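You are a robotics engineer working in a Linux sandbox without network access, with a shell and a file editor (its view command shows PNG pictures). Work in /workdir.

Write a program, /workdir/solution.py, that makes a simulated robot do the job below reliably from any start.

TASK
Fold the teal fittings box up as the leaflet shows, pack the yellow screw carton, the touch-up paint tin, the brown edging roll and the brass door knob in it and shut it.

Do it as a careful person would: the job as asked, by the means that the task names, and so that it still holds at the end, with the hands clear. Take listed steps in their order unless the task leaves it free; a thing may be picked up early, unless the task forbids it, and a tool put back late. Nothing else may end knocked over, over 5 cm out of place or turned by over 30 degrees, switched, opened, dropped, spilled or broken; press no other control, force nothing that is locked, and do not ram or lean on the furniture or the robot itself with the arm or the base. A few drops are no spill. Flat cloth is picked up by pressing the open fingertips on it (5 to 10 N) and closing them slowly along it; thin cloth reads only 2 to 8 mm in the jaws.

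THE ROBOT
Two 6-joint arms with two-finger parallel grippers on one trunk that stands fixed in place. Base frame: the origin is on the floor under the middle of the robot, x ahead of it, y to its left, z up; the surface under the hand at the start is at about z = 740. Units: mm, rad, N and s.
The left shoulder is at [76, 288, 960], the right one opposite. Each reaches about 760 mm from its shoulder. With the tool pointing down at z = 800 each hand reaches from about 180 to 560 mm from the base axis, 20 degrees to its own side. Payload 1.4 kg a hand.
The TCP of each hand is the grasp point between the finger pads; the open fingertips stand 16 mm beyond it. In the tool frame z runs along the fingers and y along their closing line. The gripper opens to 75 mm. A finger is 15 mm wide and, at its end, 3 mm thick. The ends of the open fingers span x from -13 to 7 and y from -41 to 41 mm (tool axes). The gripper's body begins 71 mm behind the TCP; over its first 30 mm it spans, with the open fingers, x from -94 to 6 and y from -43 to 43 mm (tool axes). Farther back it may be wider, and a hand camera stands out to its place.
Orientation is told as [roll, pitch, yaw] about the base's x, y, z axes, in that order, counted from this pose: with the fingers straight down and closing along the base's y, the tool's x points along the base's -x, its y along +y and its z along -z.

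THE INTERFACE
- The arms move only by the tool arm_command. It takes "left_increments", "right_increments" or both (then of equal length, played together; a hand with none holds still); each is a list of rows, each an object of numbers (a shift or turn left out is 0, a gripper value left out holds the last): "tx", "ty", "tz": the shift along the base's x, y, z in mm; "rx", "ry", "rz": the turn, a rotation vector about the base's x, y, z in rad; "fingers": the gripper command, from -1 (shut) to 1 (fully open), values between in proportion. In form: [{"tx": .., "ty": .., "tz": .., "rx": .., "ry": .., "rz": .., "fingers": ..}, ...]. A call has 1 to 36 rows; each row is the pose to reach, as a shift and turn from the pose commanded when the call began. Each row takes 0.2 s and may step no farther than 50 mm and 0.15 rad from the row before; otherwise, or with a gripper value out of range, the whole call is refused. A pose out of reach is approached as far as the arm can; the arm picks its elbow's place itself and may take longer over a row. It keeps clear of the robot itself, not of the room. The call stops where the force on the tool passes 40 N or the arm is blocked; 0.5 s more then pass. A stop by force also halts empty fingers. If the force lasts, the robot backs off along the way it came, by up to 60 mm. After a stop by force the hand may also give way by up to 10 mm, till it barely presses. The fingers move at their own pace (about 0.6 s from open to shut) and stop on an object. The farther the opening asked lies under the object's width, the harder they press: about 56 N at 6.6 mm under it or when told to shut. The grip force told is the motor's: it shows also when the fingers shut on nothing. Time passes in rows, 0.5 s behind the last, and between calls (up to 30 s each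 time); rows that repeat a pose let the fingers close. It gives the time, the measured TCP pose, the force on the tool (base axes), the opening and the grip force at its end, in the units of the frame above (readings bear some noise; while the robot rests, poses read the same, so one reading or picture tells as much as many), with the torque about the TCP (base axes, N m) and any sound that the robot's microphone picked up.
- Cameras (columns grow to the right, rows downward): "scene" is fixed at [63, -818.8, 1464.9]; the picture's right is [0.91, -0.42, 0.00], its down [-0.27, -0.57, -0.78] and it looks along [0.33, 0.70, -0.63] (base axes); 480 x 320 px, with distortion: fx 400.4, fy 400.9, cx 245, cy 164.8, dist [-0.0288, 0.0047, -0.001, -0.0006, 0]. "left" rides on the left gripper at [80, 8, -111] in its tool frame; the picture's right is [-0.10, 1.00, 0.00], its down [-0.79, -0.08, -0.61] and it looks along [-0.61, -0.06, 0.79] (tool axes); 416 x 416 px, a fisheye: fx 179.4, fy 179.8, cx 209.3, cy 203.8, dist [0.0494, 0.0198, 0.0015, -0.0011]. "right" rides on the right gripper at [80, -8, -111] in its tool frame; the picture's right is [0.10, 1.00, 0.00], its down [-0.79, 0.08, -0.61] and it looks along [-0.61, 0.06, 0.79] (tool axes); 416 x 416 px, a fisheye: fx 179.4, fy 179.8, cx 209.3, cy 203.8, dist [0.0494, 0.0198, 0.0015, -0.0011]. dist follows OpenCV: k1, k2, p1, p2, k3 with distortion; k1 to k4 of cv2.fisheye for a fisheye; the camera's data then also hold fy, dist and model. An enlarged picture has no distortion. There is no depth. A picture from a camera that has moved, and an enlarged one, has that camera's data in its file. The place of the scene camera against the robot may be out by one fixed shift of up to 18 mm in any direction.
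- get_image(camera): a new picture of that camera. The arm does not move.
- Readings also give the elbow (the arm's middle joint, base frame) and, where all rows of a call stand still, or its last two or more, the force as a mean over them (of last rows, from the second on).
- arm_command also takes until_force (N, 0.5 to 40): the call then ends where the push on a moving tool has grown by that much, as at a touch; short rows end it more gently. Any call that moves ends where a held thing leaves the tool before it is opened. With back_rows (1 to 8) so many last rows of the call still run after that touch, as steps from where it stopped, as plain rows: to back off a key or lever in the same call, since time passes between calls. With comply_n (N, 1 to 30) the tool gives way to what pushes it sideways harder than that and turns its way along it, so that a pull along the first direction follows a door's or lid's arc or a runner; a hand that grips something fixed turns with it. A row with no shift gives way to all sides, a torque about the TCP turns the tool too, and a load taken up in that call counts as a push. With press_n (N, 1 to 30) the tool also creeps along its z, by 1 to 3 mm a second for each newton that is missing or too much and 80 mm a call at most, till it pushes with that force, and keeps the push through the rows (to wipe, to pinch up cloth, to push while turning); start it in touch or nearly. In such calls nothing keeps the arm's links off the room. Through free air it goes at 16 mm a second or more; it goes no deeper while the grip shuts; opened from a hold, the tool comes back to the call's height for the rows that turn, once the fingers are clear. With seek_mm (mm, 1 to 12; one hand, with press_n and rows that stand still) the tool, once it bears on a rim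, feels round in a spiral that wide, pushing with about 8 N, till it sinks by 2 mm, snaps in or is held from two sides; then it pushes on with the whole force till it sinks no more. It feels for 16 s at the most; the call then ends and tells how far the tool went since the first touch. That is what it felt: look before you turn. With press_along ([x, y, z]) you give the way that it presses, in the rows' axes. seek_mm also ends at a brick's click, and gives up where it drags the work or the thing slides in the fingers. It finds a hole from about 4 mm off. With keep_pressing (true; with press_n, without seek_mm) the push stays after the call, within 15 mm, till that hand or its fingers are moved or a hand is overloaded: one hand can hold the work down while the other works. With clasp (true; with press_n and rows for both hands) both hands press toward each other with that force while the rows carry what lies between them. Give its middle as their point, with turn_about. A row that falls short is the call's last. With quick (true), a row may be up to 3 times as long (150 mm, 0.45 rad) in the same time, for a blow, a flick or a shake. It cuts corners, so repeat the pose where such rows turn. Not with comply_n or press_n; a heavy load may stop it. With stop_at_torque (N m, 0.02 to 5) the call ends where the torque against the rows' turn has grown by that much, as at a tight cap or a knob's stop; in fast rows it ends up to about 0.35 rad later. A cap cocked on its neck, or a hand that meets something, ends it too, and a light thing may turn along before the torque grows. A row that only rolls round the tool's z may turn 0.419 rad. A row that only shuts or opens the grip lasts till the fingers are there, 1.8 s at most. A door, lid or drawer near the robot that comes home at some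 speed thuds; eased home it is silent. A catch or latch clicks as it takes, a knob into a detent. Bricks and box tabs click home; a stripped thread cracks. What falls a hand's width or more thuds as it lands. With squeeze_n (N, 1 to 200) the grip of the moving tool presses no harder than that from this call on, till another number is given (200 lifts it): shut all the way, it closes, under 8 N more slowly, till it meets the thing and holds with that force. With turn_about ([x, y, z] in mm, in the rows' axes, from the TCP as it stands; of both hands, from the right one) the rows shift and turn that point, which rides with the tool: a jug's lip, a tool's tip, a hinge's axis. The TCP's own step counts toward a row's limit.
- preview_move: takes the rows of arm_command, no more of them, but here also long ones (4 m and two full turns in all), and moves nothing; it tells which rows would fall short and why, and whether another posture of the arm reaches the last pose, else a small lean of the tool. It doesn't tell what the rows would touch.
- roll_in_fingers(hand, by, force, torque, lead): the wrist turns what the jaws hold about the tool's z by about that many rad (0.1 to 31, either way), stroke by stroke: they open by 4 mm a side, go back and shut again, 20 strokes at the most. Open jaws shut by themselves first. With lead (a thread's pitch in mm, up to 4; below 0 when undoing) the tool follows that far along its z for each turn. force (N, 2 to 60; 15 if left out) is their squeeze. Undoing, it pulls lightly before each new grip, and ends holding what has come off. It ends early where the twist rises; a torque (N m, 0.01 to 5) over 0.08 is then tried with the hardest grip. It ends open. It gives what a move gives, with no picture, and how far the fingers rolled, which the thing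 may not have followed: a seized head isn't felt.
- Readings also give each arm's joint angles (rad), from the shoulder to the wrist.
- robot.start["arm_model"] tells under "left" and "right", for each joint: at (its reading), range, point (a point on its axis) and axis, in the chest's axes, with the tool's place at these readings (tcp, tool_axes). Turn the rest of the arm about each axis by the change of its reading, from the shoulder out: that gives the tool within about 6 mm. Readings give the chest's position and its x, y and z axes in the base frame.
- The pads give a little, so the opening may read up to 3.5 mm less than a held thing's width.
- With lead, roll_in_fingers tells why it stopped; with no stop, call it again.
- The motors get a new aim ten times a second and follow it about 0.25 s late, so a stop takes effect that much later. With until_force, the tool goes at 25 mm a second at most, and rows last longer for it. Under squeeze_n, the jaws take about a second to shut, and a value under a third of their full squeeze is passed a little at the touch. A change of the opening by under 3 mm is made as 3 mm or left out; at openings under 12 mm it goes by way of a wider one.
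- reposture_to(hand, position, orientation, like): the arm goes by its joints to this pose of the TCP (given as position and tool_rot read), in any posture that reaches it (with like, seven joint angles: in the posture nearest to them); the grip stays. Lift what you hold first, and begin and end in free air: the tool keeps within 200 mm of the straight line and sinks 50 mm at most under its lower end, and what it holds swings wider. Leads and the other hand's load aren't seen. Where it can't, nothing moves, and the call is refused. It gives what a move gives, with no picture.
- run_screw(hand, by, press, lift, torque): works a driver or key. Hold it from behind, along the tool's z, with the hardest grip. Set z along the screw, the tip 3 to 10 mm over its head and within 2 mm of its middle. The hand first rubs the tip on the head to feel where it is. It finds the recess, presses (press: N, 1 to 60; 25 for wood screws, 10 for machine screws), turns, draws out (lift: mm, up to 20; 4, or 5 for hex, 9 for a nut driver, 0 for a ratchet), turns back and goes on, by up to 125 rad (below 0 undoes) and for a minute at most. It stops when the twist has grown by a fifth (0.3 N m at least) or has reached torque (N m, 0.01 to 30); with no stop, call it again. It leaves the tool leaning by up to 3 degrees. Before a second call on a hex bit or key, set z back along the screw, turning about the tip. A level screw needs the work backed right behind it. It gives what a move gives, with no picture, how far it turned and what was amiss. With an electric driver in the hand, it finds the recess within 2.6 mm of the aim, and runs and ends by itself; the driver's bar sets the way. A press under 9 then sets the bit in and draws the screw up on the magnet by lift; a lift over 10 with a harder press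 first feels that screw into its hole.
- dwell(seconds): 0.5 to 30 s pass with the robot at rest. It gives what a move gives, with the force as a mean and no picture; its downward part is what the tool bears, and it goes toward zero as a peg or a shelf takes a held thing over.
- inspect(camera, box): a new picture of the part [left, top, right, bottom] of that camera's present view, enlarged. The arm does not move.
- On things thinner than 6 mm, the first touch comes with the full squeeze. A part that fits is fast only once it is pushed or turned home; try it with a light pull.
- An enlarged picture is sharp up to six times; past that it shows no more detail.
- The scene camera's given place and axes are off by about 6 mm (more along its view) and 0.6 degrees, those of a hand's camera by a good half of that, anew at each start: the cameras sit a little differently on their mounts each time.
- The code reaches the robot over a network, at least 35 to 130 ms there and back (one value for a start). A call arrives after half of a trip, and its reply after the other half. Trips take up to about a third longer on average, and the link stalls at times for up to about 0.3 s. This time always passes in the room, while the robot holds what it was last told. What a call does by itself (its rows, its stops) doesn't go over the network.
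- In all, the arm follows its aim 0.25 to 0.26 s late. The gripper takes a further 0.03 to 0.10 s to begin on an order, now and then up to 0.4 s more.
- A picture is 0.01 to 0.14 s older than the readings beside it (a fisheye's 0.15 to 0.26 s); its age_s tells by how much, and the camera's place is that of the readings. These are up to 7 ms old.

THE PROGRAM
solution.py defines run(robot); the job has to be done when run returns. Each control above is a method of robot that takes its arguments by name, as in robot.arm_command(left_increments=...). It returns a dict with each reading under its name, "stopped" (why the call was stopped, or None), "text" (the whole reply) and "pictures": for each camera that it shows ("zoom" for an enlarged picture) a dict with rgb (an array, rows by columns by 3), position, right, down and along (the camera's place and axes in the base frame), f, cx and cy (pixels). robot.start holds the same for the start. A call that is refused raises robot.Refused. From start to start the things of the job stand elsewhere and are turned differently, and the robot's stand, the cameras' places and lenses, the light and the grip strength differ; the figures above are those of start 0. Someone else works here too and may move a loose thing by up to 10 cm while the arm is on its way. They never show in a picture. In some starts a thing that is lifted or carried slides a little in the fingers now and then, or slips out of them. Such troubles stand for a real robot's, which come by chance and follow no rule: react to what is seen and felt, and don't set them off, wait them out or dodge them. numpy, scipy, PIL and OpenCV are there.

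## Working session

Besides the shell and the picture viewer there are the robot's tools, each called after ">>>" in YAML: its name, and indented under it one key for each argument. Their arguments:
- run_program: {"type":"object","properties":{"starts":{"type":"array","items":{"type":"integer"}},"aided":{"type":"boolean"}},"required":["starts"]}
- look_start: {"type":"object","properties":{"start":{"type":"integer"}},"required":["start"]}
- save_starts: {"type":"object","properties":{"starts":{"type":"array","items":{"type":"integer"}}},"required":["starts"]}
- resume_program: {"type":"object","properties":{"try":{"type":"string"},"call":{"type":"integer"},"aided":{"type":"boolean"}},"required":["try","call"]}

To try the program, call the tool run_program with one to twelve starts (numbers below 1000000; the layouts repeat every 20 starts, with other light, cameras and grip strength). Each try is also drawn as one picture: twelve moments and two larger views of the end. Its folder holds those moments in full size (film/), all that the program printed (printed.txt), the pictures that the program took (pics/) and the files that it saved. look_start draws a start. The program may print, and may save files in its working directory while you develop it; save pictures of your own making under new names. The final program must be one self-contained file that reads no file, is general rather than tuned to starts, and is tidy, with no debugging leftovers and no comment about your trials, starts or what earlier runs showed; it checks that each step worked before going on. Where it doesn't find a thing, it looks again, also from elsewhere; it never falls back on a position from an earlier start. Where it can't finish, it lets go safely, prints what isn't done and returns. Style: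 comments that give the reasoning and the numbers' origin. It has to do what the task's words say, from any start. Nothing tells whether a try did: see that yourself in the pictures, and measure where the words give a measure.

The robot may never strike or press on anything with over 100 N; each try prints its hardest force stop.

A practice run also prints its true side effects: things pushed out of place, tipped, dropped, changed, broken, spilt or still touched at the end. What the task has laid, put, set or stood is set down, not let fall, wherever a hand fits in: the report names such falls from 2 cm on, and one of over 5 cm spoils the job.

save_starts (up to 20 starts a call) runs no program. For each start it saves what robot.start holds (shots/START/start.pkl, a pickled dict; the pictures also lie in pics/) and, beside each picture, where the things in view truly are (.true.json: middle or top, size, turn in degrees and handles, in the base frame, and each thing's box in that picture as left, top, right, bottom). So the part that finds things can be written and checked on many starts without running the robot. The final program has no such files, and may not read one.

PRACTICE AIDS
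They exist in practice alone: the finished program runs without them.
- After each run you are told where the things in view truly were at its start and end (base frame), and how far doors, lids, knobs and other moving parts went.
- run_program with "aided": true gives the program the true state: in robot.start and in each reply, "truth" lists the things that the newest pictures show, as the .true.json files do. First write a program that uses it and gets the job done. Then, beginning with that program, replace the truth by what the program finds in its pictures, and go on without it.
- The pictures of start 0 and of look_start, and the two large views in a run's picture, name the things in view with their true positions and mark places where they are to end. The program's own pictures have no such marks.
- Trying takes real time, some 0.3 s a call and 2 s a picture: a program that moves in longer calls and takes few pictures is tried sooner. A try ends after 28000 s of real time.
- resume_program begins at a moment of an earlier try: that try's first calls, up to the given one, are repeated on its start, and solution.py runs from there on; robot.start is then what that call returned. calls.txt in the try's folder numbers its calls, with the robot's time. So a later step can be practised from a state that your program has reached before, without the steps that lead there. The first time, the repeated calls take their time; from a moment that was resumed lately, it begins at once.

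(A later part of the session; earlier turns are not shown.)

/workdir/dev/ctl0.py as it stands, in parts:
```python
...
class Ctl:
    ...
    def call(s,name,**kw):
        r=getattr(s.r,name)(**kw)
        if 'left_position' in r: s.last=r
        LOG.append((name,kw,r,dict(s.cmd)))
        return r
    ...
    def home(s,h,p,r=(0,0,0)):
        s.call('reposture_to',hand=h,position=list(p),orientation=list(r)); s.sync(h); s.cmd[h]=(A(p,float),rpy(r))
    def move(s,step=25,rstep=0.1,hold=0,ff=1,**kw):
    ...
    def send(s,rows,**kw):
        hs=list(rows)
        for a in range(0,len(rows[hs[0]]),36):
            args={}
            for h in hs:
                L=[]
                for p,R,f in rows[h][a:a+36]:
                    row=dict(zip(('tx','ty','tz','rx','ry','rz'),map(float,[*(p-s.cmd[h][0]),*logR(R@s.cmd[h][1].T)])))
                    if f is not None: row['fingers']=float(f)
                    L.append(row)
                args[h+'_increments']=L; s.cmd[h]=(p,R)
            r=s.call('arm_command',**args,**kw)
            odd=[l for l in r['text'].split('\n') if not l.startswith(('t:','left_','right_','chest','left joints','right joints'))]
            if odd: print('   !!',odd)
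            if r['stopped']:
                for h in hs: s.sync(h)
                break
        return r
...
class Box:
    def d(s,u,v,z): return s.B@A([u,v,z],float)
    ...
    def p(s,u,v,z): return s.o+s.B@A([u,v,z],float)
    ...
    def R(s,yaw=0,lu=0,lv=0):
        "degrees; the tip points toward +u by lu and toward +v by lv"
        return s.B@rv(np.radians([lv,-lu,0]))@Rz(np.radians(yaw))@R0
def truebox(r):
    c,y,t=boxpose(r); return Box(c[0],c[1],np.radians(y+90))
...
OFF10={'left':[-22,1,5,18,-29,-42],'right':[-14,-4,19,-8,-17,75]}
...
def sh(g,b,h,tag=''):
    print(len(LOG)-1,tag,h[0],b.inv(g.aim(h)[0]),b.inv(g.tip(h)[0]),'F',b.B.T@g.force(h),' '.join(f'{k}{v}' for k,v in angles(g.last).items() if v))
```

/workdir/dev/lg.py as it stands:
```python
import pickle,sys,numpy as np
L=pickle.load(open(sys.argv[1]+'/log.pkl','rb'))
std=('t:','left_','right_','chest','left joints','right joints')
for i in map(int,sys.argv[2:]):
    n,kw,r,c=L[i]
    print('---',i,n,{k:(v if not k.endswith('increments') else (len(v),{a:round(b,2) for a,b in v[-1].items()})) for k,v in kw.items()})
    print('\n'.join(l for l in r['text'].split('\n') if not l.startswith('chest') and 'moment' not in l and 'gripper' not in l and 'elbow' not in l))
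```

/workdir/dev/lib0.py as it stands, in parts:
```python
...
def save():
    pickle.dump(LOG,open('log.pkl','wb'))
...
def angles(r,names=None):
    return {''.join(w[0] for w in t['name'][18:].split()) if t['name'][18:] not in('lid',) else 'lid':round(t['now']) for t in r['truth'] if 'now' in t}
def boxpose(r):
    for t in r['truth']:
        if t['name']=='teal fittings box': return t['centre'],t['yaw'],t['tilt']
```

```bash
cd /workdir; cat dev/e3.py; cat runs/011_start10/printed.txt | cut -c1-150 | head -60; cat runs/010_start10/printed.txt | cut -c1-150 | head -40
```

```text
def run(robot):
    g=Rig(robot); g.scene=robot.start['pictures']['scene']
    A=np.array; rng=np.random.default_rng(int(robot.start['left_position'][0]*10))
    b=boxpose(robot.start); c=A(b[0])
    def pathok(h,p,R):
        p0,Ra=g.cmd[h]; w=logR(R@Ra.T)
        return all(margin(h,p0+(p-p0)*t,rv(w*t)@Ra)>0.06 for t in np.linspace(0.1,1,10))
    try:
        for h,m in(('left',1),('right',-1)):
            r=g.call('reposture_to',hand=h,position=[300,400*m,900],orientation=[0,0,0]); g.cmd[h]=[A([300,400*m,900.]),R0]
            print([l for l in r['text'].split('\n') if not l.startswith('chest')][-4:], r[h+'_position'],r[h+'_tool_rot'])
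        for h,m in(('left',1),('right',-1)):
            for k in range(14):
                while 1:
                    p=A([c[0]+rng.uniform(-100,130),c[1]+m*rng.uniform(-60,160),rng.uniform(800,900)])
                    az=np.arctan2(p[1]-SY[h],p[0]-60)
                    R=Rz(az)@Ry(rng.uniform(-0.9,0.2))@Rx(rng.uniform(-.6,.6))@Rz(rng.uniform(-1.7,1.7))@R0
                    if pathok(h,p,R): break
                g.move(**{h:[(p,R,1 if k%2 else -1)]})
                g.call('get_image',camera=h)
                for j in range(3):
                    p2=p+rng.normal(0,[2,5,10][j],3);R2=rv(rng.normal(0,[.01,.02,.05][j],3))@R
                    if pathok(h,p2,R2): g.move(**{h:[(p2,R2,None)]},hold=(k%3==0)*3)
                if k%5==0: g.call('dwell',seconds=3)
            r=g.call('reposture_to',hand=h,position=[300,400*m,900],orientation=[0,0,0]); g.cmd[h]=[A([300,400*m,900.]),R0]
    finally: save()
4  l [ 0. 20.  3.] [-5.4 21.6 -1.2] F [  0.1   0.4 -18.6] 
5  r [-143. -117.   -2.] [-146.5 -121.8   -2. ] F [ 0.4  0.8 -1.2] 
6  r [-136. -117.   -2.] [-135.6 -121.3   -0.9] F [ 6.4  0.9 -2.9] 
7 8 r [-135.4 -117.     6.4] [-134.3 -121.5    8.7] F [ 6.4  1.1 -3.1] rfe9
8 16 r [-133.7 -117.    14.5] [-133.1 -121.5   15.1] F [ 5.9  0.7 -3.2] rfe15
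9 24 r [-130.8 -117.    22.4] [-123.5 -121.7   25.3] F [ 3.4  1.2 -0.8] rfe4
10 32 r [-126.9 -117.    29.8] [-110.2 -112.6   33.5] F [ 0.3 -0.4  1. ] rfe4
11 40 r [-122.  -117.    36.6] [-106.5 -114.9   38.4] F [-0.1 -0.   0.6] rfe4
12 free r [-150. -117.   35.] [-149.6 -118.8   35.1] F [-0.6  0.5  1.7] rfe4
([431.0, -42.0, 741.0], -97.0, 0)
   !! ["right hand out of reach, approached as far as the arm can: row 5 (row 5: the arm would meet the robot's body; short by 4.0 mm and 0.052 rad)"]
13  r [-150. -117.   -0.] [-151.3 -122.7    1.8] F [-6.1  3.7 12. ] rfe4
14 under r [-120. -117.   -1.] [-134.8 -118.6    0. ] F [ 8.8  2.5 -3.4] rfe1
16 45 r [-105.5 -117.    28.4] [-123.6 -123.    22.4] F [4.1 3.5 6. ] rfe23
17 back r [-114.6 -117.     8.5] [-128.5 -123.5    2.6] F [-0.5  3.6 11.1] rfe4
18 70 r [ -91.1 -117.    39.6] [-111.4 -125.6   35.7] F [8.5 4.2 0.2] rfe38
19 back r [-115.1 -117.     4.9] [-125.5 -125.2    2.4] F [-0.4  4.1  8.9] rfe3
20 95 r [ -73.3 -117.    43.7] [ -95.3 -130.8   38.4] F [ 9.2  4.7 -0.5] rfe40
21 back r [-114.6 -117.     8.5] [-117.1 -119.9    9.8] F [-3.7  2.7  9.1] rfe17
22 120 r [ -55.5 -117.    39.9] [ -56.5 -118.5   42.3] F [-1.5  2.5  6.5] rfe17
23 back r [-115.1 -117.     4.9] [-117.9 -120.1    6. ] F [-2.7  2.9  8. ] rfe17
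24 145 r [ -40.9 -117.    28.9] [ -42.4 -119.    31. ] F [-0.8  2.4  5.7] rfe17
25 back r [-114.6 -117.     8.5] [-116.4 -119.9    9.9] F [-3.4  3.1  8.9] rfe17
26 2 r [-114.6 -117.     8.5] [-116.5 -120.1    9.9] F [-3.1  3.1  8.5] rfe17
27 8 r [-114.6 -117.     8.5] [-116.7 -120.3    9.6] F [-3.1  3.1  8.4] rfe17
28 20 r [-114.6 -117.     8.5] [-117.5 -120.7    8.9] F [-2.4  2.9  7.6] rfe17
Traceback (most recent call last):
  File "solution.py", line 213, in run
    g.move(left=[(b.p(0,20,30),RL,-1)],right=[(b.p(142,-122,30),RR,-1)])
    ~~~~~~^^^^^^^^^^^^^^^^^^^^^^^^^^^^^^^^^^^^^^^^^^^^^^^^^^^^^^^^^^^^^^
  File "solution.py", line 149, in move
    if q is None or min((q-s.off[h]-QLO).min(),(QHI-q+s.off[h]).min())<0.02: raise Exception(f'reach {h} {pk} {q}')
                                                                             ^^^^^^^^^^^^^^^^^^^^^^^^^^^^^^^^^^^^^^
Exception: reach right [ 536.2 -186.3  780.5] None
```

View /workdir/runs/011_start10/film.png

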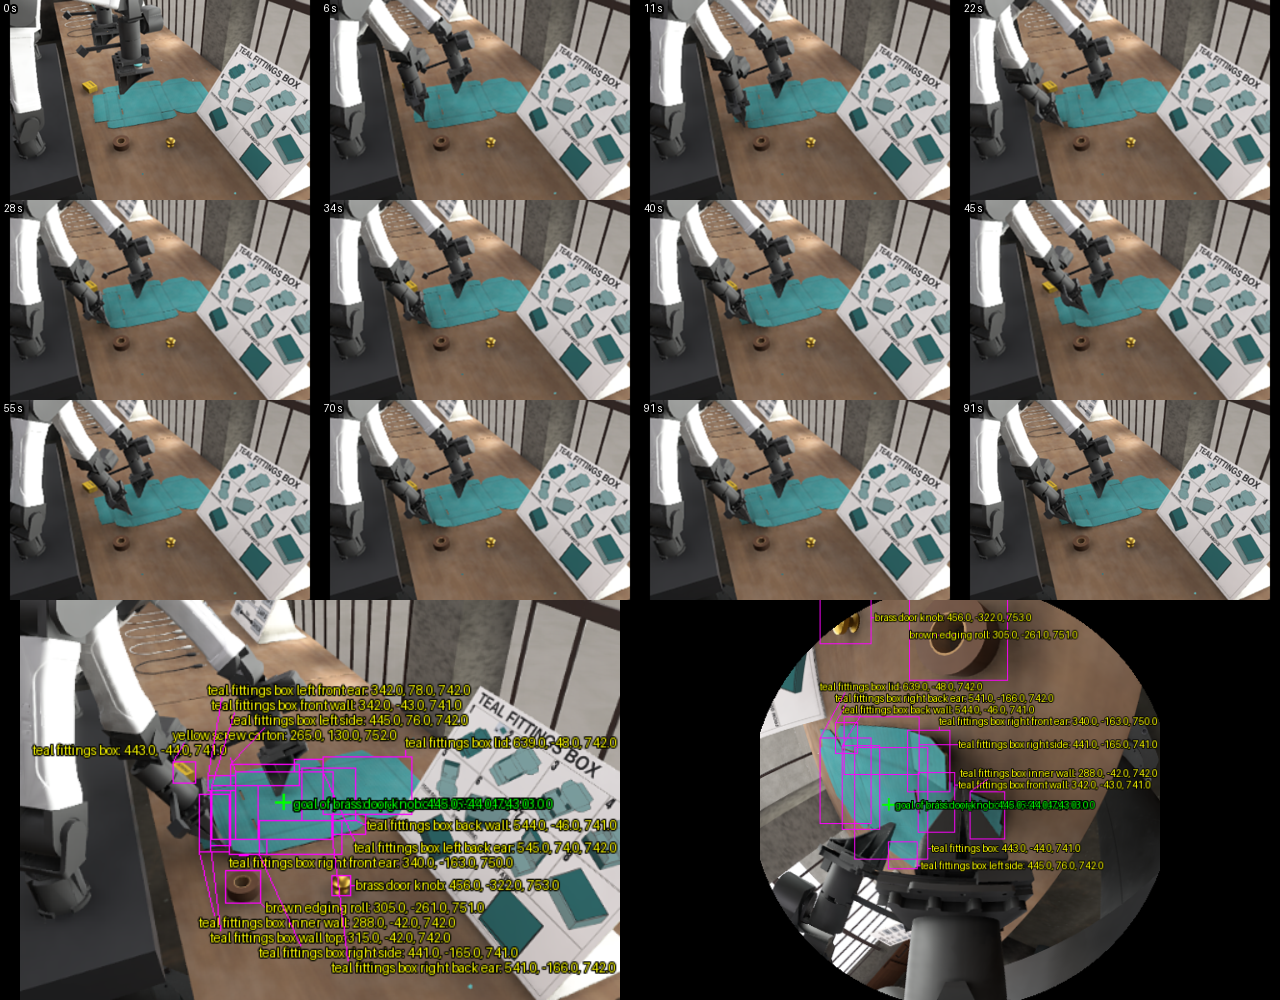

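```bash
cd /workdir; cat > dev/e5.py <<'E'
def run(robot):
    g=Ctl(robot,OFF10); g.scene=robot.start['pictures']['scene']; b=truebox(robot.start)
    h,o='right','left'
    try:
        g.home('left',[330,150,900]); g.home('right',[330,-250,900])
        RH=b.R(0,15,-25); RR=b.R(90,12,0)
        g.move(left=[(b.p(0,0,60),RH,-1)],right=[(b.p(-150,-117,40),RR,-1)])
        g.move(left=[(b.p(0,0,10),RH,None),(b.p(0,0,3),RH,None,b.d(-2,0,-22))],step=8)
        for k in range(5):
            a0=angles(g.last).get('rfe',0)
            if a0>=12: break
            g.move(right=[(b.p(-145,-117,15),RR,None),(b.p(-143,-117,-2),RR,None,b.d(0,0,-2))],step=8)
            g.move(right=[(b.p(-136,-117,-2),RR,None,b.d(3,0,-2)),(b.p(-136,-117,-2),RR,None,b.d(7,0,-1))],step=3); sh(g,b,h,'pre')
            W=[(b.p(-73.2-63*np.cos(t),-117,-2+63*np.sin(t)),RR,None,b.d(7*np.cos(t),0,-7*np.sin(t)*0.5+1)) for t in np.radians(np.arange(6,43,6))]
            g.move(right=W); sh(g,b,h,'top')
            g.move(right=[(b.p(-150,-117,45),RR,None)]); sh(g,b,h,'free')
        b=truebox(g.last)
        RR=b.R(0,0,42)
        def go(*W,u=-30,**k): g.move(right=[(b.p(u,-w[0],w[1]),RR,-1,b.d(0,-w[2],w[3]) if len(w)>2 else (0,0,0)) for w in W],**k)
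        go((160,40),u=-112); go((155,10),(152,0),(130,0),u=-112,step=6); sh(g,b,h,'under ear')
        go((132,0),u=-80,step=6); sh(g,b,h,'hinge')
        go((132,0),u=-10,step=6); sh(g,b,h,'side')
        arc=lambda T:[(96.5+34*np.cos(t)+4*np.sin(t),1.5+34*np.sin(t)-3*np.cos(t)) for t in np.radians(T)]
        for a in(30,60,90,110,130,150):
            go(*arc(np.arange(10,a+1,10)),step=8,u=-10); sh(g,b,h,a)
            go(*arc([a-4]),step=8,u=-10); sh(g,b,h,a-4)
            go(*arc(np.arange(a-10,-1,-10)),step=8,u=-10); sh(g,b,h,'back')
        print(boxpose(g.last))
    finally: save()
E
cat dev/lib0.py dev/ctl0.py dev/e5.py > solution.py; python3 dev/dry.py 10
```

```text
dry ok 46 calls 64 s
```

>>> run_program:
  starts: [10]
  aided: true

```text
start 10: the program ran to its end; ended at 87 s after 42 calls; force stops 1, the hardest at 40 N; side effects: spares is still touched; spares right side is still touched; picture: runs/013_start10/film.png
truly, at the start (base frame, mm): teal fittings box middle [431.0, -42.0, 741.0], turned -97.0 degrees; yellow screw carton middle [265.0, 130.0, 752.0], turned -71.0 degrees; teal fittings box inside top [432.0, -42.0, 743.0], turned -97.0 degrees; touch-up paint tin middle [520.0, 223.0, 755.0], turned 151.0 degrees; brown edging roll middle [305.0, -261.0, 751.0], turned -140.0 degrees; brass door knob middle [456.0, -322.0, 753.0], turned -138.0 degrees; teal fittings box left front ear middle [345.0, 91.0, 742.0], turned to 0.0 degrees (shut 90.0, open 0.0); teal fittings box right front ear middle [314.0, -149.0, 741.0], turned to -0.0 degrees (shut 90.0, open 0.0); teal fittings box right side middle [415.0, -162.0, 741.0], turned to 0.0 degrees (shut 90.0, open 0.0); teal fittings box wall top middle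 [304.0, -26.0, 741.0], turned to -0.0 degrees (shut 90.0, open 0.0); teal fittings box inner wall middle [277.0, -22.0, 741.0], turned to -0.0 degrees (shut 90.0, open 0.0); teal fittings box front wall middle [331.0, -29.0, 741.0], turned to -0.0 degrees (shut 90.0, open 0.0); teal fittings box left side middle [446.0, 78.0, 741.0], turned to 0.0 degrees (shut 90.0, open 0.0); teal fittings box right back ear middle [515.0, -174.0, 742.0], turned to 0.0 degrees (shut 90.0, open 0.0); teal fittings box left back ear middle [545.0, 65.0, 741.0], turned to 0.0 degrees (shut 90.0, open 0.0); teal fittings box back wall middle [531.0, -55.0, 741.0], turned to -0.0 degrees (shut 90.0, open 0.0)
truly, at the end (base frame, mm): teal fittings box middle [453.0, -32.0, 742.0], turned -91.0 degrees; yellow screw carton middle [265.0, 130.0, 752.0], turned -71.0 degrees; teal fittings box inside top [455.0, -32.0, 743.0], turned -91.0 degrees; touch-up paint tin middle [520.0, 223.0, 755.0], turned 151.0 degrees; brown edging roll middle [305.0, -261.0, 751.0], turned -140.0 degrees; brass door knob middle [456.0, -322.0, 753.0], turned -138.0 degrees; teal fittings box right side middle [451.0, -153.0, 741.0], turned to -0.0 degrees (shut 90.0, open 0.0); teal fittings box right front ear middle [351.0, -151.0, 753.0], turned to 23.7 degrees (shut 90.0, open 0.0); teal fittings box front wall middle [352.0, -31.0, 742.0], turned to 0.1 degrees (shut 90.0, open 0.0); teal fittings box wall top middle [325.0, -30.0, 742.0], turned to -0.0 degrees (shut 90.0, open 0.0); teal fittings box back wall middle [554.0, -33.0, 742.0], turned to -0.0 degrees (shut 90.0, open 0.0); teal fittings box left side middle [455.0, 89.0, 742.0], turned to 0.1 degrees (shut 90.0, open 0.0); teal fittings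 box inner wall middle [298.0, -30.0, 742.0], turned to -0.0 degrees (shut 90.0, open 0.0); teal fittings box right back ear middle [551.0, -154.0, 742.0], turned to 0.1 degrees (shut 90.0, open 0.0); teal fittings box left front ear middle [352.0, 90.0, 742.0], turned to 0.1 degrees (shut 90.0, open 0.0); teal fittings box left back ear middle [555.0, 87.0, 742.0], turned to 0.1 degrees (shut 90.0, open 0.0)
truly, parts that move: teal fittings box left front ear turns from 90 (shut) to 0 (open) degrees: 0 at the start, 0 to 0.1 on the way, 0.1 at the end; teal fittings box right front ear turns from 90 (shut) to 0 (open) degrees: -0 at the start, -0 to 54.1 on the way, 23.7 at the end; teal fittings box right side turns from 90 (shut) to 0 (open) degrees: 0 at the start, 0 to 7.1 on the way, -0 at the end; teal fittings box wall top turns from 90 (shut) to 0 (open) degrees: -0 at the start, -0 to -0 on the way, -0 at the end; teal fittings box inner wall turns from 90 (shut) to 0 (open) degrees: -0 at the start, -0 to -0 on the way, -0 at the end; teal fittings box front wall turns from 90 (shut) to 0 (open) degrees: -0 at the start, -0 to 0.1 on the way, 0.1 at the end; teal fittings box left side turns from 90 (shut) to 0 (open) degrees: 0 at the start, 0 to 0.1 on the way, 0.1 at the end; teal fittings box right back ear turns from 90 (shut) to 0 (open) degrees: 0 at the start, 0 to 0.1 on the way, 0.1 at the end
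5.1 -4.5] rfe25
24 side r [ -10. -132.   -0.] [ -83.  -142.     0.1] F [ 16.4   9.3 -10.8] rfe29 rs3
25 30 r [ -10.  -127.9   15.9] [ -71.6 -142.6    4.1] F [13.2  8.2 -6. ] rfe26 rs7
   !! ['stops so far: 1, the hardest at 40 N', 'stopped in row 1 (left hand): the force on the tool passed its limit at 40 N (the readings are from after the stop); the commanded pose is now the measured one']
26 26 r [ -73.4 -146.6    1.5] [ -73.4 -146.6    1.5] F [-0. -0.  0.] rfe24 rs1
   !! ['stops so far: 1, the hardest at 40 N']
27 back r [ -10.  -130.5   -1.5] [  -2.5 -128.8    1.2] F [-2.1 -0.7 -0.7] rfe24
   !! ['stops so far: 1, the hardest at 40 N']
28 60 r [ -10.  -117.    29.4] [  -5.1 -116.    27.9] F [-2.1 -0.9 -0.1] rfe24
   !! ['stops so far: 1, the hardest at 40 N']
29 56 r [ -10.  -118.8   28. ] [  -5.5 -117.9   27. ] F [-1.9 -0.8 -0.2] rfe24
   !! ['stops so far: 1, the hardest at 40 N']
30 back r [ -10.  -130.5   -1.5] [  -5.3 -127.5    1.1] F [-1.3 -0.7 -0.9] rfe24
   !! ['stops so far: 1, the hardest at 40 N']
31 90 r [ -10.  -100.5   35.5] [ -3.7 -98.1  34.9] F [-2.3 -1.6  0.2] rfe24
   !! ['stops so far: 1, the hardest at 40 N']
32 86 r [ -10.  -102.9   35.2] [  -3.8 -100.6   34.5] F [-2.3 -1.6  0.4] rfe24
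   !! ['stops so far: 1, the hardest at 40 N']
33 back r [ -10.  -130.5   -1.5] [  -8.4 -126.6    1.5] F [-0.8 -1.1 -0.7] rfe24
   !! ['stops so far: 1, the hardest at 40 N']
34 110 r [-10.  -88.6  34.5] [ -2.9 -85.4  34.1] F [-2.6 -2.3  0.8] rfe24
   !! ['stops so far: 1, the hardest at 40 N']
35 106 r [-10. -91.  35.] [ -2.6 -87.8  34.7] F [-2.6 -2.2  0.7] rfe24
   !! ['stops so far: 1, the hardest at 40 N']
36 back r [ -10.  -130.5   -1.5] [  -8.7 -127.4    1.2] F [-0.9 -0.7 -1. ] rfe24
   !! ['stops so far: 1, the hardest at 40 N']
37 130 r [-10.  -77.7  29.5] [ -2.8 -75.3  28.7] F [-2.1 -1.4 -0. ] rfe24
   !! ['stops so far: 1, the hardest at 40 N']
38 126 r [-10.  -79.8  30.8] [ -4.5 -78.   29.8] F [-1.8 -1.1 -0.1] rfe24
   !! ['stops so far: 1, the hardest at 40 N']
39 back r [ -10.  -130.5   -1.5] [  -8.7 -127.9    1.1] F [-0.6 -0.1 -1.7] rfe24
   !! ['stops so far: 1, the hardest at 40 N']
40 150 r [-10.  -69.1  21.1] [ -3.8 -68.   19.9] F [-2.  -0.7 -0.6] rfe24
   !! ['stops so far: 1, the hardest at 40 N']
41 146 r [-10.  -70.5  23. ] [ -4.3 -69.9  20.6] F [-2.  -0.7 -0.5] rfe24
   !! ['stops so far: 1, the hardest at 40 N']
42 back r [ -10.  -130.5   -1.5] [  -9.7 -127.9    1.1] F [-0.7  0.1 -2.1] rfe24
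([453.0, -32.0, 742.0], -91.0, 0)
```

```bash
cd /workdir; head -22 runs/013_start10/printed.txt | cut -c1-140; python3 dev/lg.py runs/013_start10 4 5 22 25 26 | cut -c1-200
```

```text
6 pre r [-136. -117.   -2.] [-135.6 -121.2    0.5] F [ 7.3  1.1 -1.9] rfe1
7 top r [-120.  -117.    40.2] [ -98.5 -114.3   47.6] F [-0.5  0.1  1.1] rfe1
8 free r [-150. -117.   45.] [-149.1 -118.5   46.1] F [ 0.7  0.1 -2.9] rfe1
10 pre r [-136. -117.   -2.] [-135.1 -121.8   -0.1] F [ 7.1  1.3 -1.5] 
11 top r [-120.  -117.    40.2] [ -99.1 -112.3   47.2] F [-0.6 -0.3  1.7] 
12 free r [-150. -117.   45.] [-145.5 -120.3   45.5] F [-2.5  0.9  3.7] 
14 pre r [-136. -117.   -2.] [-134.7 -121.6   -0.3] F [ 7.4  1.3 -2.4] 
15 top r [-120.  -117.    40.2] [-101.5 -111.    47.1] F [-0.2 -0.3  2.9] rfe7
16 free r [-150. -117.   45.] [-147.1 -119.5   45.5] F [-1.   0.6  0.6] rfe7
18 pre r [-136. -117.   -2.] [-133.4 -121.3   -0.2] F [ 6.4  1.3 -0.5] rfe6
19 top r [-120.  -117.    40.2] [-110.1 -119.8   44. ] F [2.4 1.1 0.7] rfe54 rs1
20 free r [-150. -117.   45.] [-150.1 -119.4   46.8] F [ 1.1  0.3 -3.4] rfe23 rs1
22 under ear r [-112. -130.    0.] [-115.2 -134.8   -1.3] F [ 0.5  4.9 -4.6] rfe23 rs1
23 hinge r [ -80. -132.    0.] [-113.5 -136.8   -0.4] F [ 7.3  5.1 -4.5] rfe25
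24 side r [ -10. -132.   -0.] [ -83.  -142.     0.1] F [ 16.4   9.3 -10.8] rfe29 rs3
25 30 r [ -10.  -127.9   15.9] [ -71.6 -142.6    4.1] F [13.2  8.2 -6. ] rfe26 rs7
   !! ['stops so far: 1, the hardest at 40 N', 'stopped in row 1 (left hand): the force on the tool passed its limit at 40 N (the readings a
26 26 r [ -73.4 -146.6    1.5] [ -73.4 -146.6    1.5] F [-0. -0.  0.] rfe24 rs1
   !! ['stops so far: 1, the hardest at 40 N']
27 back r [ -10.  -130.5   -1.5] [  -2.5 -128.8    1.2] F [-2.1 -0.7 -0.7] rfe24
   !! ['stops so far: 1, the hardest at 40 N']
28 60 r [ -10.  -117.    29.4] [  -5.1 -116.    27.9] F [-2.1 -0.9 -0.1] rfe24
--- 4 arm_command {'left_increments': (15, {'tx': -73.64, 'ty': 73.01, 'tz': -150.0, 'rx': 0.3, 'ry': 0.21, 'rz': -0.01})}
t: 9.6
left_position: [419.0, -40.6, 753.6]
left_tool_rot: [-0.44, -0.239, -0.042]
left_contact_force: [-1.6, 4.0, 26.4]
left_joint angles: [0.632, 0.881, 0.0, 1.571, 0.25, 1.333, 0.59]
right_position: [268.6, -136.8, 796.8]
right_tool_rot: [-0.218, 0.028, 1.534]
right_contact_force: [0.7, 0.2, 1.9]
right_joint angles: [0.885, 0.278, 0.0, 2.34, 0.41, 1.761, -0.663]
left joints allow a turn about the tool's z of: [2.618, -1.396]
--- 5 arm_command {'right_increments': (7, {'tx': 2.61, 'ty': -2.01, 'tz': -45.99, 'rx': 0.01, 'ry': 0.03, 'rz': -0.01})}
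t: 11.6
left_position: [419.1, -40.9, 753.6]
left_tool_rot: [-0.442, -0.239, -0.042]
left_contact_force: [-1.5, 3.6, 25.9]
left_joint angles: [0.632, 0.881, 0.0, 1.571, 0.248, 1.332, 0.59]
right_position: [272.9, -137.9, 757.2]
right_tool_rot: [-0.211, 0.028, 1.534]
right_contact_force: [-1.9, -0.4, 10.2]
right_joint angles: [0.866, 0.422, 0.0, 2.363, 0.248, 1.752, -0.681]
right joints allow a turn about the tool's z of: [0.873, -0.873]
--- 22 arm_command {'right_increments': (12, {'tx': 5.05, 'ty': 29.68, 'tz': -39.72, 'rx': -0.02, 'ry': -0.01, 'rz': 0.0, 'fingers': -1.0})}
t: 44.4
left_position: [419.8, -41.3, 753.9]
left_tool_rot: [-0.452, -0.237, -0.04]
left_contact_force: [0.0, 3.8, 25.5]
left_joint angles: [0.628, 0.883, 0.0, 1.569, 0.243, 1.323, 0.59]
right_position: [304.1, -174.1, 747.4]
right_tool_rot: [0.709, -0.04, -0.068]
right_contact_force: [0.5, -6.0, 2.1]
right_joint angles: [0.056, 0.583, 0.0, 2.391, 0.021, 0.873, 0.162]
right joints allow a turn about the tool's z of: [1.92, -2.269]
--- 25 arm_command {'right_increments': (3, {'tx': 2.0, 'ty': 6.34, 'tz': 24.76, 'rx': -0.01, 'ry': -0.01, 'rz': -0.01, 'fingers': -1.0})}
t: 50.5
left_position: [425.1, -41.5, 754.2]
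left_tool_rot: [-0.456, -0.253, -0.033]
left_contact_force: [2.0, 2.0, 25.9]
left_joint angles: [0.625, 0.885, 0.0, 1.569, 0.225, 1.328, 0.59]
right_position: [348.1, -186.5, 753.7]
right_tool_rot: [0.653, 0.185, -0.045]
right_contact_force: [-8.0, -3.5, -3.9]
right_joint angles: [0.028, 0.778, 0.0, 1.941, 0.552, 0.908, 0.091]
right joints allow a turn about the tool's z of: [1.92, -2.269]
--- 26 arm_command {'right_increments': (1, {'tx': -0.94, 'ty': -3.25, 'tz': -13.47, 'rx': 0.0, 'ry': -0.0, 'rz': 0.01, 'fingers': -1.0})}
t: 51.6
left_position: [433.0, -46.7, 764.5]
left_tool_rot: [-0.501, -0.271, -0.012]
left_contact_force: [0.5, 0.6, 1.1]
left_joint angles: [0.616, 0.873, 0.0, 1.564, 0.202, 1.306, 0.602]
right_position: [346.0, -190.1, 751.3]
right_tool_rot: [0.634, 0.19, -0.044]
right_contact_force: [2.1, -0.8, -0.3]
right_joint angles: [0.024, 0.782, 0.0, 1.941, 0.559, 0.925, 0.084]
right joints allow a turn about the tool's z of: [1.92, -2.269]
stops so far: 1, the hardest at 40 N
stopped in row 1 (left hand): the force on the tool passed its limit at 40 N (the readings are from after the stop); the commanded pose is now the measured one
```

```bash
cd /workdir; cut -c1-120 runs/009_start10/printed.txt | head -48; tail -22 runs/009_start10/solution.py
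```

```text
4  l [ -0.  40. -35.] [ 1.2 37.1  2.1] F [-10   9  20] 
7 a r [   0. -116.   -6.] [  -1.7 -147.2   -1.5] F [-3 -9  2] 
8  r [   0. -116.   14.] [  -8.1 -123.1   10.7] F [ 0  1 -3] 
9  r [   0. -116.   20.] [  -3.6 -117.8   19.5] F [ 3  1 -2] 
10  r [   0. -114.   26.] [  -0.6 -115.9   24.8] F [-1 -1 -3] 
11  r [   0. -160.   26.] [   0.6 -162.    23.9] F [ 6  5 -2] 
([434.0, -46.0, 741.0], -97.0, 0)
14 b r [  -0. -116.   -6.] [  -1.8 -146.8   -2.4] F [-4 -9  3] 
15  r [  -0. -116.   14.] [  -1.5 -146.8    6.5] F [ 1 -6 -5] rs9
16  r [  -0. -116.   20.] [  -5.5 -123.4   16.5] F [ 0  1 -2] 
17  r [  -0. -114.   26.] [  -0.2 -117.5   24.4] F [ 1 -1 -2] 
18  r [   0. -160.   26.] [  -1.8 -161.5   24.5] F [ 4  2 -1] 
([434.0, -47.0, 741.0], -97.0, 0)
21 c r [  -0. -111.   -6.] [  -2.2 -148.1   -0.9] F [ -3 -12   1] 
22  r [  -0. -111.   14.] [  -6.4 -116.1   16.7] F [ 1  0 -2] 
23  r [   0. -111.   20.] [  -4.4 -112.9   19.1] F [-3 -2 -3] 
24  r [   0. -109.   26.] [  -0.2 -110.    23.8] F [ 1  1 -1] 
25  r [  -0. -160.   26.] [  -2.  -159.9   25.1] F [ 4  2 -2] 
([435.0, -47.0, 741.0], -97.0, 0)
        g.move(left=[(b.p(0,40,-35),RL,None)],step=6); sh(g,b,'left')
        for name,lean,push,st in(('a',-10,30,3),('b',0,30,6),('c',-18,35,3)):
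            RR=b.R(0,0,lean)
            def go(*W,**k):
                g.move(right=[(b.p(0,v,z),RR,-1) for v,z in W],**k)
            go((-158,30)); go((-153,-6),step=6)
            go((-146+push,-6),step=4); sh(g,b,'right',name)
            go((-146+push,14),step=st); sh(g,b,'right')
            go((-146+push,20),step=st); sh(g,b,'right')
            go((-144+push,26),step=st); sh(g,b,'right')
            go((-160,26),step=8); sh(g,b,'right')
            print(boxpose(g.last))
            if angles(g.last).get('rs',0)>6: break
        else: return
        RR=b.R(0,0,30)
        go((-160,10),(-155,-3),(-132,-3),step=5); sh(g,b,'right','under')
        for a in(30,60,90,120):
            go(*[(-96.5-36*np.cos(t)-4*np.sin(t),1.5+36*np.sin(t)-4*np.cos(t)) for t in np.radians(np.arange(10,a+1,10))],step=8); sh(g,b,'right',a)
            go(*[(-96.5-36*np.cos(t)-4*np.sin(t),1.5+36*np.sin(t)-4*np.cos(t)) for t in np.radians(np.arange(a,9,-10))],step=8); sh(g,b,'right','back')
        for t in(2,8,20):
            g.call('dwell',seconds=t); sh(g,b,'right',t)
    finally: save()
```

```bash
cd /workdir; sed -i "s/if not l.startswith(('t:',/if not l.startswith(('stops so far','t:',/" dev/ctl0.py; cat > dev/e5.py <<'E'
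def run(robot):
    g=Ctl(robot,OFF10)
    h,o='right','left'
    try:
        g.home('right',[270,-200,850]); g.home('left',[420,-20,850]); b=truebox(g.call('get_image',camera='scene'))
        RH=b.R(0,15,-25); RR=b.R(90,12,0)
        g.move(left=[(b.p(20,0,40),RH,-1)],right=[(b.p(-150,-119,40),RR,-1)])
        g.move(left=[(b.p(20,0,10),RH,None),(b.p(20,0,3),RH,None,b.d(-1,0,-17))],step=8)
        def arc(T,r=48): return [(b.p(-73.2-r*np.cos(t)-4*np.sin(t),-119,1.5+r*np.sin(t)-4*np.cos(t)),RR,None) for t in np.radians(T)]
        g.move(right=[(b.p(-145,-119,12),RR,None),(b.p(-133,-119,12),RR,None)],step=8); sh(g,b,h,'pre')
        g.move(right=[(b.p(-122,-119,24),RR,None),(b.p(-108,-119,36),RR,None)],step=8); sh(g,b,h,'pre')
        for a,w in((60,0),(60,15),(90,0),(90,0),(90,25),(120,0),(120,20),(150,0)):
            g.move(right=arc(np.arange(50,a+1,10)),step=12); sh(g,b,h,a)
            if w: g.call('dwell',seconds=w); sh(g,b,h,w)
            g.move(right=arc(np.arange(a,29,-15)),step=12); sh(g,b,h,'  back')
        g.call('dwell',seconds=30); sh(g,b,h,'later')
        g.move(right=[(b.p(-140,-119,70),RR,None)])
        b=truebox(g.last); RR=b.R(0,0,5)
        def go(*W,u=0,**k): g.move(right=[(b.p(u,-w[0],w[1]),RR,-1,b.d(0,-w[2],w[3]) if len(w)>2 else (0,0,0)) for w in W],**k)
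        go((170,75),u=-100); go((153,15)); go((152,0),(152,-2,0,-8),step=4); sh(g,b,h,'table')
        go((146,-2,-6,-1),step=3); sh(g,b,h,'push')
        go((146,-2,-7,-10),step=3); sh(g,b,h,'seat')
        for z in(0,2,4,6,8,10,12,14,17,20,24):
            go((146,z,-7,0.5),step=3); sh(g,b,h,z)
        go((160,40)); print(boxpose(g.last))
    finally: save()
E
cat dev/lib0.py dev/ctl0.py dev/e5.py > solution.py; python3 dev/dry.py 10
```

```text
dry ok 45 calls 49 s
```

>>> resume_program:
  try: "runs/013_start10"
  call: 20
  aided: true

```text
start 10: the program ran to its end; ended at 204 s after 45 calls; force stops 0; side effects: spares is still touched; picture: runs/014_start10/film.png
truly, at the start (base frame, mm): teal fittings box middle [431.0, -42.0, 741.0], turned -97.0 degrees; yellow screw carton middle [265.0, 130.0, 752.0], turned -71.0 degrees; teal fittings box inside top [432.0, -42.0, 743.0], turned -97.0 degrees; touch-up paint tin middle [520.0, 223.0, 755.0], turned 151.0 degrees; brown edging roll middle [305.0, -261.0, 751.0], turned -140.0 degrees; brass door knob middle [456.0, -322.0, 753.0], turned -138.0 degrees; teal fittings box left front ear middle [345.0, 91.0, 742.0], turned to 0.0 degrees (shut 90.0, open 0.0); teal fittings box right front ear middle [314.0, -149.0, 741.0], turned to -0.0 degrees (shut 90.0, open 0.0); teal fittings box right side middle [415.0, -162.0, 741.0], turned to 0.0 degrees (shut 90.0, open 0.0); teal fittings box wall top middle [304.0, -26.0, 741.0], turned to -0.0 degrees (shut 90.0, open 0.0); teal fittings box inner wall middle [277.0, -22.0, 741.0], turned to -0.0 degrees (shut 90.0, open 0.0); teal fittings box front wall middle [331.0, -29.0, 741.0], turned to -0.0 degrees (shut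 90.0, open 0.0); teal fittings box left side middle [446.0, 78.0, 741.0], turned to 0.0 degrees (shut 90.0, open 0.0); teal fittings box right back ear middle [515.0, -174.0, 742.0], turned to 0.0 degrees (shut 90.0, open 0.0); teal fittings box left back ear middle [545.0, 65.0, 741.0], turned to 0.0 degrees (shut 90.0, open 0.0); teal fittings box back wall middle [531.0, -55.0, 741.0], turned to -0.0 degrees (shut 90.0, open 0.0)
truly, at the end (base frame, mm): teal fittings box middle [431.0, -41.0, 741.0], turned -97.0 degrees; yellow screw carton middle [265.0, 130.0, 752.0], turned -71.0 degrees; teal fittings box inside top [433.0, -41.0, 743.0], turned -97.0 degrees; touch-up paint tin middle [520.0, 223.0, 755.0], turned 151.0 degrees; brown edging roll middle [305.0, -261.0, 751.0], turned -140.0 degrees; brass door knob middle [456.0, -322.0, 753.0], turned -138.0 degrees; teal fittings box right side middle [416.0, -161.0, 742.0], turned to 0.1 degrees (shut 90.0, open 0.0); teal fittings box back wall middle [531.0, -53.0, 741.0], turned to 0.1 degrees (shut 90.0, open 0.0); teal fittings box right front ear middle [337.0, -151.0, 770.0], turned to 77.3 degrees (shut 90.0, open 0.0); teal fittings box left side middle [446.0, 79.0, 742.0], turned to 0.1 degrees (shut 90.0, open 0.0); teal fittings box front wall middle [331.0, -29.0, 742.0], turned to 0.0 degrees (shut 90.0, open 0.0); teal fittings box right back ear middle [516.0, -173.0, 742.0], turned to 0.1 degrees (shut 90.0, open 0.0); teal fittings box wall top middle [304.0, -26.0, 742.0], turned to -0.0 degrees (shut 90.0, open 0.0); teal fittings box left back ear middle [545.0, 66.0, 742.0], turned to 0.1 degrees (shut 90.0, open 0.0); teal fittings box left front ear middle [344.0, 91.0, 742.0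], turned to -0.0 degrees (shut 90.0, open 0.0); teal fittings box inner wall middle [277.0, -22.0, 742.0], turned to -0.0 degrees (shut 90.0, open 0.0)
truly, parts that move: teal fittings box left front ear turns from 90 (shut) to 0 (open) degrees: 0 at the start, 0 to 0 on the way, -0 at the end; teal fittings box right front ear turns from 90 (shut) to 0 (open) degrees: -0 at the start, -0 to 145.3 on the way, 77.3 at the end; teal fittings box right side turns from 90 (shut) to 0 (open) degrees: 0 at the start, 0 to 7.7 on the way, 0.1 at the end; teal fittings box wall top turns from 90 (shut) to 0 (open) degrees: -0 at the start, -0 to -0 on the way, -0 at the end; teal fittings box inner wall turns from 90 (shut) to 0 (open) degrees: -0 at the start, -0 to -0 on the way, -0 at the end; teal fittings box front wall turns from 90 (shut) to 0 (open) degrees: -0 at the start, -0 to -0 on the way, 0 at the end; teal fittings box left side turns from 90 (shut) to 0 (open) degrees: 0 at the start, 0 to 0.1 on the way, 0.1 at the end; teal fittings box right back ear turns from 90 (shut) to 0 (open) degrees: 0 at the start, 0 to 0.1 on the way, 0.1 at the end
57
11 15 r [-100.7 -119.    41.1] [-107.2 -120.9   40.8] F [ 2.1  0.5 -1.6] rfe60 rs1
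12   back r [-116.8 -119.    22. ] [-125.2 -123.2   20.6] F [ 2.5  0.7 -1.9] rfe36
13 90 r [ -77.2 -119.    49.5] [ -81.5 -121.4   47.6] F [ 1.   0.4 -0.3] rfe86 rs1
14   back r [-116.8 -119.    22. ] [-121.3 -122.1   20.3] F [0.5 0.4 1. ] rfe44
15 90 r [ -77.2 -119.    49.5] [ -79.5 -121.3   47.6] F [0.2 0.5 0.8] rfe88
16   back r [-116.8 -119.    22. ] [-119.2 -121.2   20.5] F [ 0.8  0.3 -1. ] rfe46
17 90 r [ -77.2 -119.    49.5] [ -80.3 -119.2   47.7] F [ 1.2 -0.1 -1.4] rfe87
18 25 r [ -77.2 -119.    49.5] [ -79.  -119.1   48.2] F [ 0.7  0.1 -0.6] rfe88
19   back r [-116.8 -119.    22. ] [-119.2 -120.5   20.8] F [ 0.8  0.1 -1.1] rfe51
20 120 r [ -52.7 -119.    45.1] [ -53.4 -118.1   43.3] F [ 0.1 -0.2 -0. ] rfe119
21   back r [-116.8 -119.    22. ] [-118.7 -121.1   20. ] F [-0.5  0.2  2.1] rfe60
22 120 r [ -52.7 -119.    45.1] [ -53.6 -118.7   43.6] F [ 0.3 -0.  -0.2] rfe118
23 20 r [ -52.7 -119.    45.1] [ -51.7 -118.3   44. ] F [-0.2  0.1  0.5] rfe120
24   back r [-116.8 -119.    22. ] [-117.4 -121.9   20.4] F [-0.9  0.5  2.5] rfe71
25 150 r [ -33.6 -119.    29. ] [ -35.9 -119.6   28.2] F [0.4 0.1 0.4] rfe145
26   back r [-116.8 -119.    22. ] [-118.6 -120.4   19.5] F [ 0.3 -0.  -0.3] rfe77
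27 later r [-116.8 -119.    22. ] [-119.8 -121.4   18.9] F [ 0.5 -0.  -0.5] rfe77
31 table r [  -0. -152.   -2.] [  -2.6 -152.7   -3.5] F [ 0.1 -0.1 -6.9] rfe77
32 push r [  -0. -146.   -2.] [  -4.2 -142.1   -1.2] F [ 0.8  5.6 -3. ] rs1 rfe77
33 seat r [  -0. -146.   -2.] [  -4.6 -142.5   -2.9] F [  0.7   6.6 -11.2] rfe77
34 0 r [  -0. -146.    0.] [  -3.5 -142.1    1.7] F [ 0.9  6.7 -2.3] rs3 rfe77
35 2 r [  -0. -146.    2.] [  -3.6 -142.1    1.9] F [ 0.8  6.6 -1.8] rs4 rfe77
36 4 r [  -0. -146.    4.] [  -3.6 -141.9    4.2] F [ 0.8  6.5 -1.4] rs6 rfe77
37 6 r [  -0. -146.    6.] [  -3.6 -142.     5.5] F [ 0.7  6.4 -0.5] rs8 rfe77
38 8 r [  -0. -146.    8.] [  -9.4 -123.6   10. ] F [1.9 2.8 0. ] rfe77
39 10 r [  -0. -146.   10.] [  -5.8 -113.9   18.8] F [ 1.6  1.3 -1.4] rfe77
40 12 r [  -0. -146.   12.] [  -5.  -113.9   20.3] F [ 1.4  1.3 -1.3] rfe77
41 14 r [  -0. -146.   14.] [  -2.7 -112.4   23.2] F [ 0.9  0.9 -0.9] rfe77
42 17 r [  -0. -146.   17.] [  -1.8 -111.7   24.8] F [ 0.6  0.5 -0.1] rfe77
43 20 r [  -0. -146.   20.] [   0.  -111.    27.4] F [0.1 0.2 0.4] rfe77
44 24 r [  -0. -146.   24.] [   1.  -110.4   31.3] F [-0.3 -0.3  1.6] rfe77
([431.0, -41.0, 741.0], -97.0, 0)
```

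```bash
cd /workdir; cut -c1-130 $(ls -d runs/* | tail -1)/printed.txt | head -28
```

```text
6 pre r [-133. -119.   12.] [-135.3 -121.9   10.9] F [ 0.4  0.2 -0.4] rfe23 rs1
7 pre r [-108. -119.   36.] [-115.2 -120.9   35.8] F [ 2.1  0.2 -1.6] rfe50
8 60 r [-100.7 -119.    41.1] [-106.1 -120.9   42.3] F [ 2.   0.6 -1.6] rfe61
9   back r [-116.8 -119.    22. ] [-126.6 -122.1   21.2] F [ 3.8  0.3 -5.2] rfe34
10 60 r [-100.7 -119.    41.1] [-109.4 -121.5   39.1] F [ 2.3  0.3 -1.2] rfe57
11 15 r [-100.7 -119.    41.1] [-107.2 -120.9   40.8] F [ 2.1  0.5 -1.6] rfe60 rs1
12   back r [-116.8 -119.    22. ] [-125.2 -123.2   20.6] F [ 2.5  0.7 -1.9] rfe36
13 90 r [ -77.2 -119.    49.5] [ -81.5 -121.4   47.6] F [ 1.   0.4 -0.3] rfe86 rs1
14   back r [-116.8 -119.    22. ] [-121.3 -122.1   20.3] F [0.5 0.4 1. ] rfe44
15 90 r [ -77.2 -119.    49.5] [ -79.5 -121.3   47.6] F [0.2 0.5 0.8] rfe88
16   back r [-116.8 -119.    22. ] [-119.2 -121.2   20.5] F [ 0.8  0.3 -1. ] rfe46
17 90 r [ -77.2 -119.    49.5] [ -80.3 -119.2   47.7] F [ 1.2 -0.1 -1.4] rfe87
18 25 r [ -77.2 -119.    49.5] [ -79.  -119.1   48.2] F [ 0.7  0.1 -0.6] rfe88
19   back r [-116.8 -119.    22. ] [-119.2 -120.5   20.8] F [ 0.8  0.1 -1.1] rfe51
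20 120 r [ -52.7 -119.    45.1] [ -53.4 -118.1   43.3] F [ 0.1 -0.2 -0. ] rfe119
21   back r [-116.8 -119.    22. ] [-118.7 -121.1   20. ] F [-0.5  0.2  2.1] rfe60
22 120 r [ -52.7 -119.    45.1] [ -53.6 -118.7   43.6] F [ 0.3 -0.  -0.2] rfe118
23 20 r [ -52.7 -119.    45.1] [ -51.7 -118.3   44. ] F [-0.2  0.1  0.5] rfe120
24   back r [-116.8 -119.    22. ] [-117.4 -121.9   20.4] F [-0.9  0.5  2.5] rfe71
25 150 r [ -33.6 -119.    29. ] [ -35.9 -119.6   28.2] F [0.4 0.1 0.4] rfe145
26   back r [-116.8 -119.    22. ] [-118.6 -120.4   19.5] F [ 0.3 -0.  -0.3] rfe77
27 later r [-116.8 -119.    22. ] [-119.8 -121.4   18.9] F [ 0.5 -0.  -0.5] rfe77
31 table r [  -0. -152.   -2.] [  -2.6 -152.7   -3.5] F [ 0.1 -0.1 -6.9] rfe77
32 push r [  -0. -146.   -2.] [  -4.2 -142.1   -1.2] F [ 0.8  5.6 -3. ] rs1 rfe77
33 seat r [  -0. -146.   -2.] [  -4.6 -142.5   -2.9] F [  0.7   6.6 -11.2] rfe77
34 0 r [  -0. -146.    0.] [  -3.5 -142.1    1.7] F [ 0.9  6.7 -2.3] rs3 rfe77
35 2 r [  -0. -146.    2.] [  -3.6 -142.1    1.9] F [ 0.8  6.6 -1.8] rs4 rfe77
36 4 r [  -0. -146.    4.] [  -3.6 -141.9    4.2] F [ 0.8  6.5 -1.4] rs6 rfe77
```

```bash
cd /workdir
cat > dev/e5.py <<'E'
def run(robot):
    g=Ctl(robot,OFF10); b=truebox(robot.start)
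    try:
        g.home('left',[330,150,900]); g.home('right',[330,-250,900])
        for h,o,m,tries in(('right','left',-1,((5,-1,4,25),(5,-1,9,25),(18,-1,7,25),(5,-1,13,12))),('left','right',1,((6,1,4,25),(6,1,9,25),(-3,1,7,12),(-8,-1,7,25)))):
            RH=b.R(0,15,25*m)
            g.move(**{o:[(b.p(0,-10*m,60),RH,-1)],h:[(b.p(0,170*m,60),b.R(0,12,0),-1)]})
            g.move(**{o:[(b.p(0,-10*m,10),RH,None),(b.p(0,-10*m,3),RH,None,b.d(0,3*m,-18))]},step=8)
            for lean,f,F,st in tries:
                RR=b.R(0,12,-lean*m); off=RR[:,1]*(37.5+1.5)*(-m if RR[:,1]@b.d(0,1,0)>0 else m)*(f>0)
                if f>0: RR=b.R(0,12,-lean*m*-1); off=RR[:,1]*(37.5+1.5)*(-m if RR[:,1]@b.d(0,1,0)>0 else m)
                def go(*W,**k):
                    g.move(**{h:[(b.p(0,m*w[0],w[1])+off,RR,f,b.d(0,-m*w[2],w[3]) if len(w)>2 else (0,0,0)) for w in W]},**k)
                go((156,25),(155,0),(155,-2,0,-7),step=8); sh(g,b,h,'table')
                go((155,-2,0,-3),(146,-2,3,-3),(146,-2,F,-3),(146,-2,F,-11),step=3); sh(g,b,h,F)
                go((146,-2,F,-3),step=3)
                go((143,22,F,-1),step=st); sh(g,b,h,st)
                go((141,30),(160,30),step=12); sh(g,b,h,'free')
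                print(boxpose(g.last)); b=truebox(g.last)
                if angles(g.last).get(h[0]+'s',0)>3: break
            g.move(**{h:[(b.p(0,170*m,70),b.R(0,12,0),-1)],o:[(b.p(0,-10*m,70),RH,None)]},step=15)
            b=truebox(g.last)
    finally: save()
E
cat dev/lib0.py dev/ctl0.py dev/e5.py > solution.py; python3 dev/dry.py 10
```

```text
dry ok 48 calls 67 s
```

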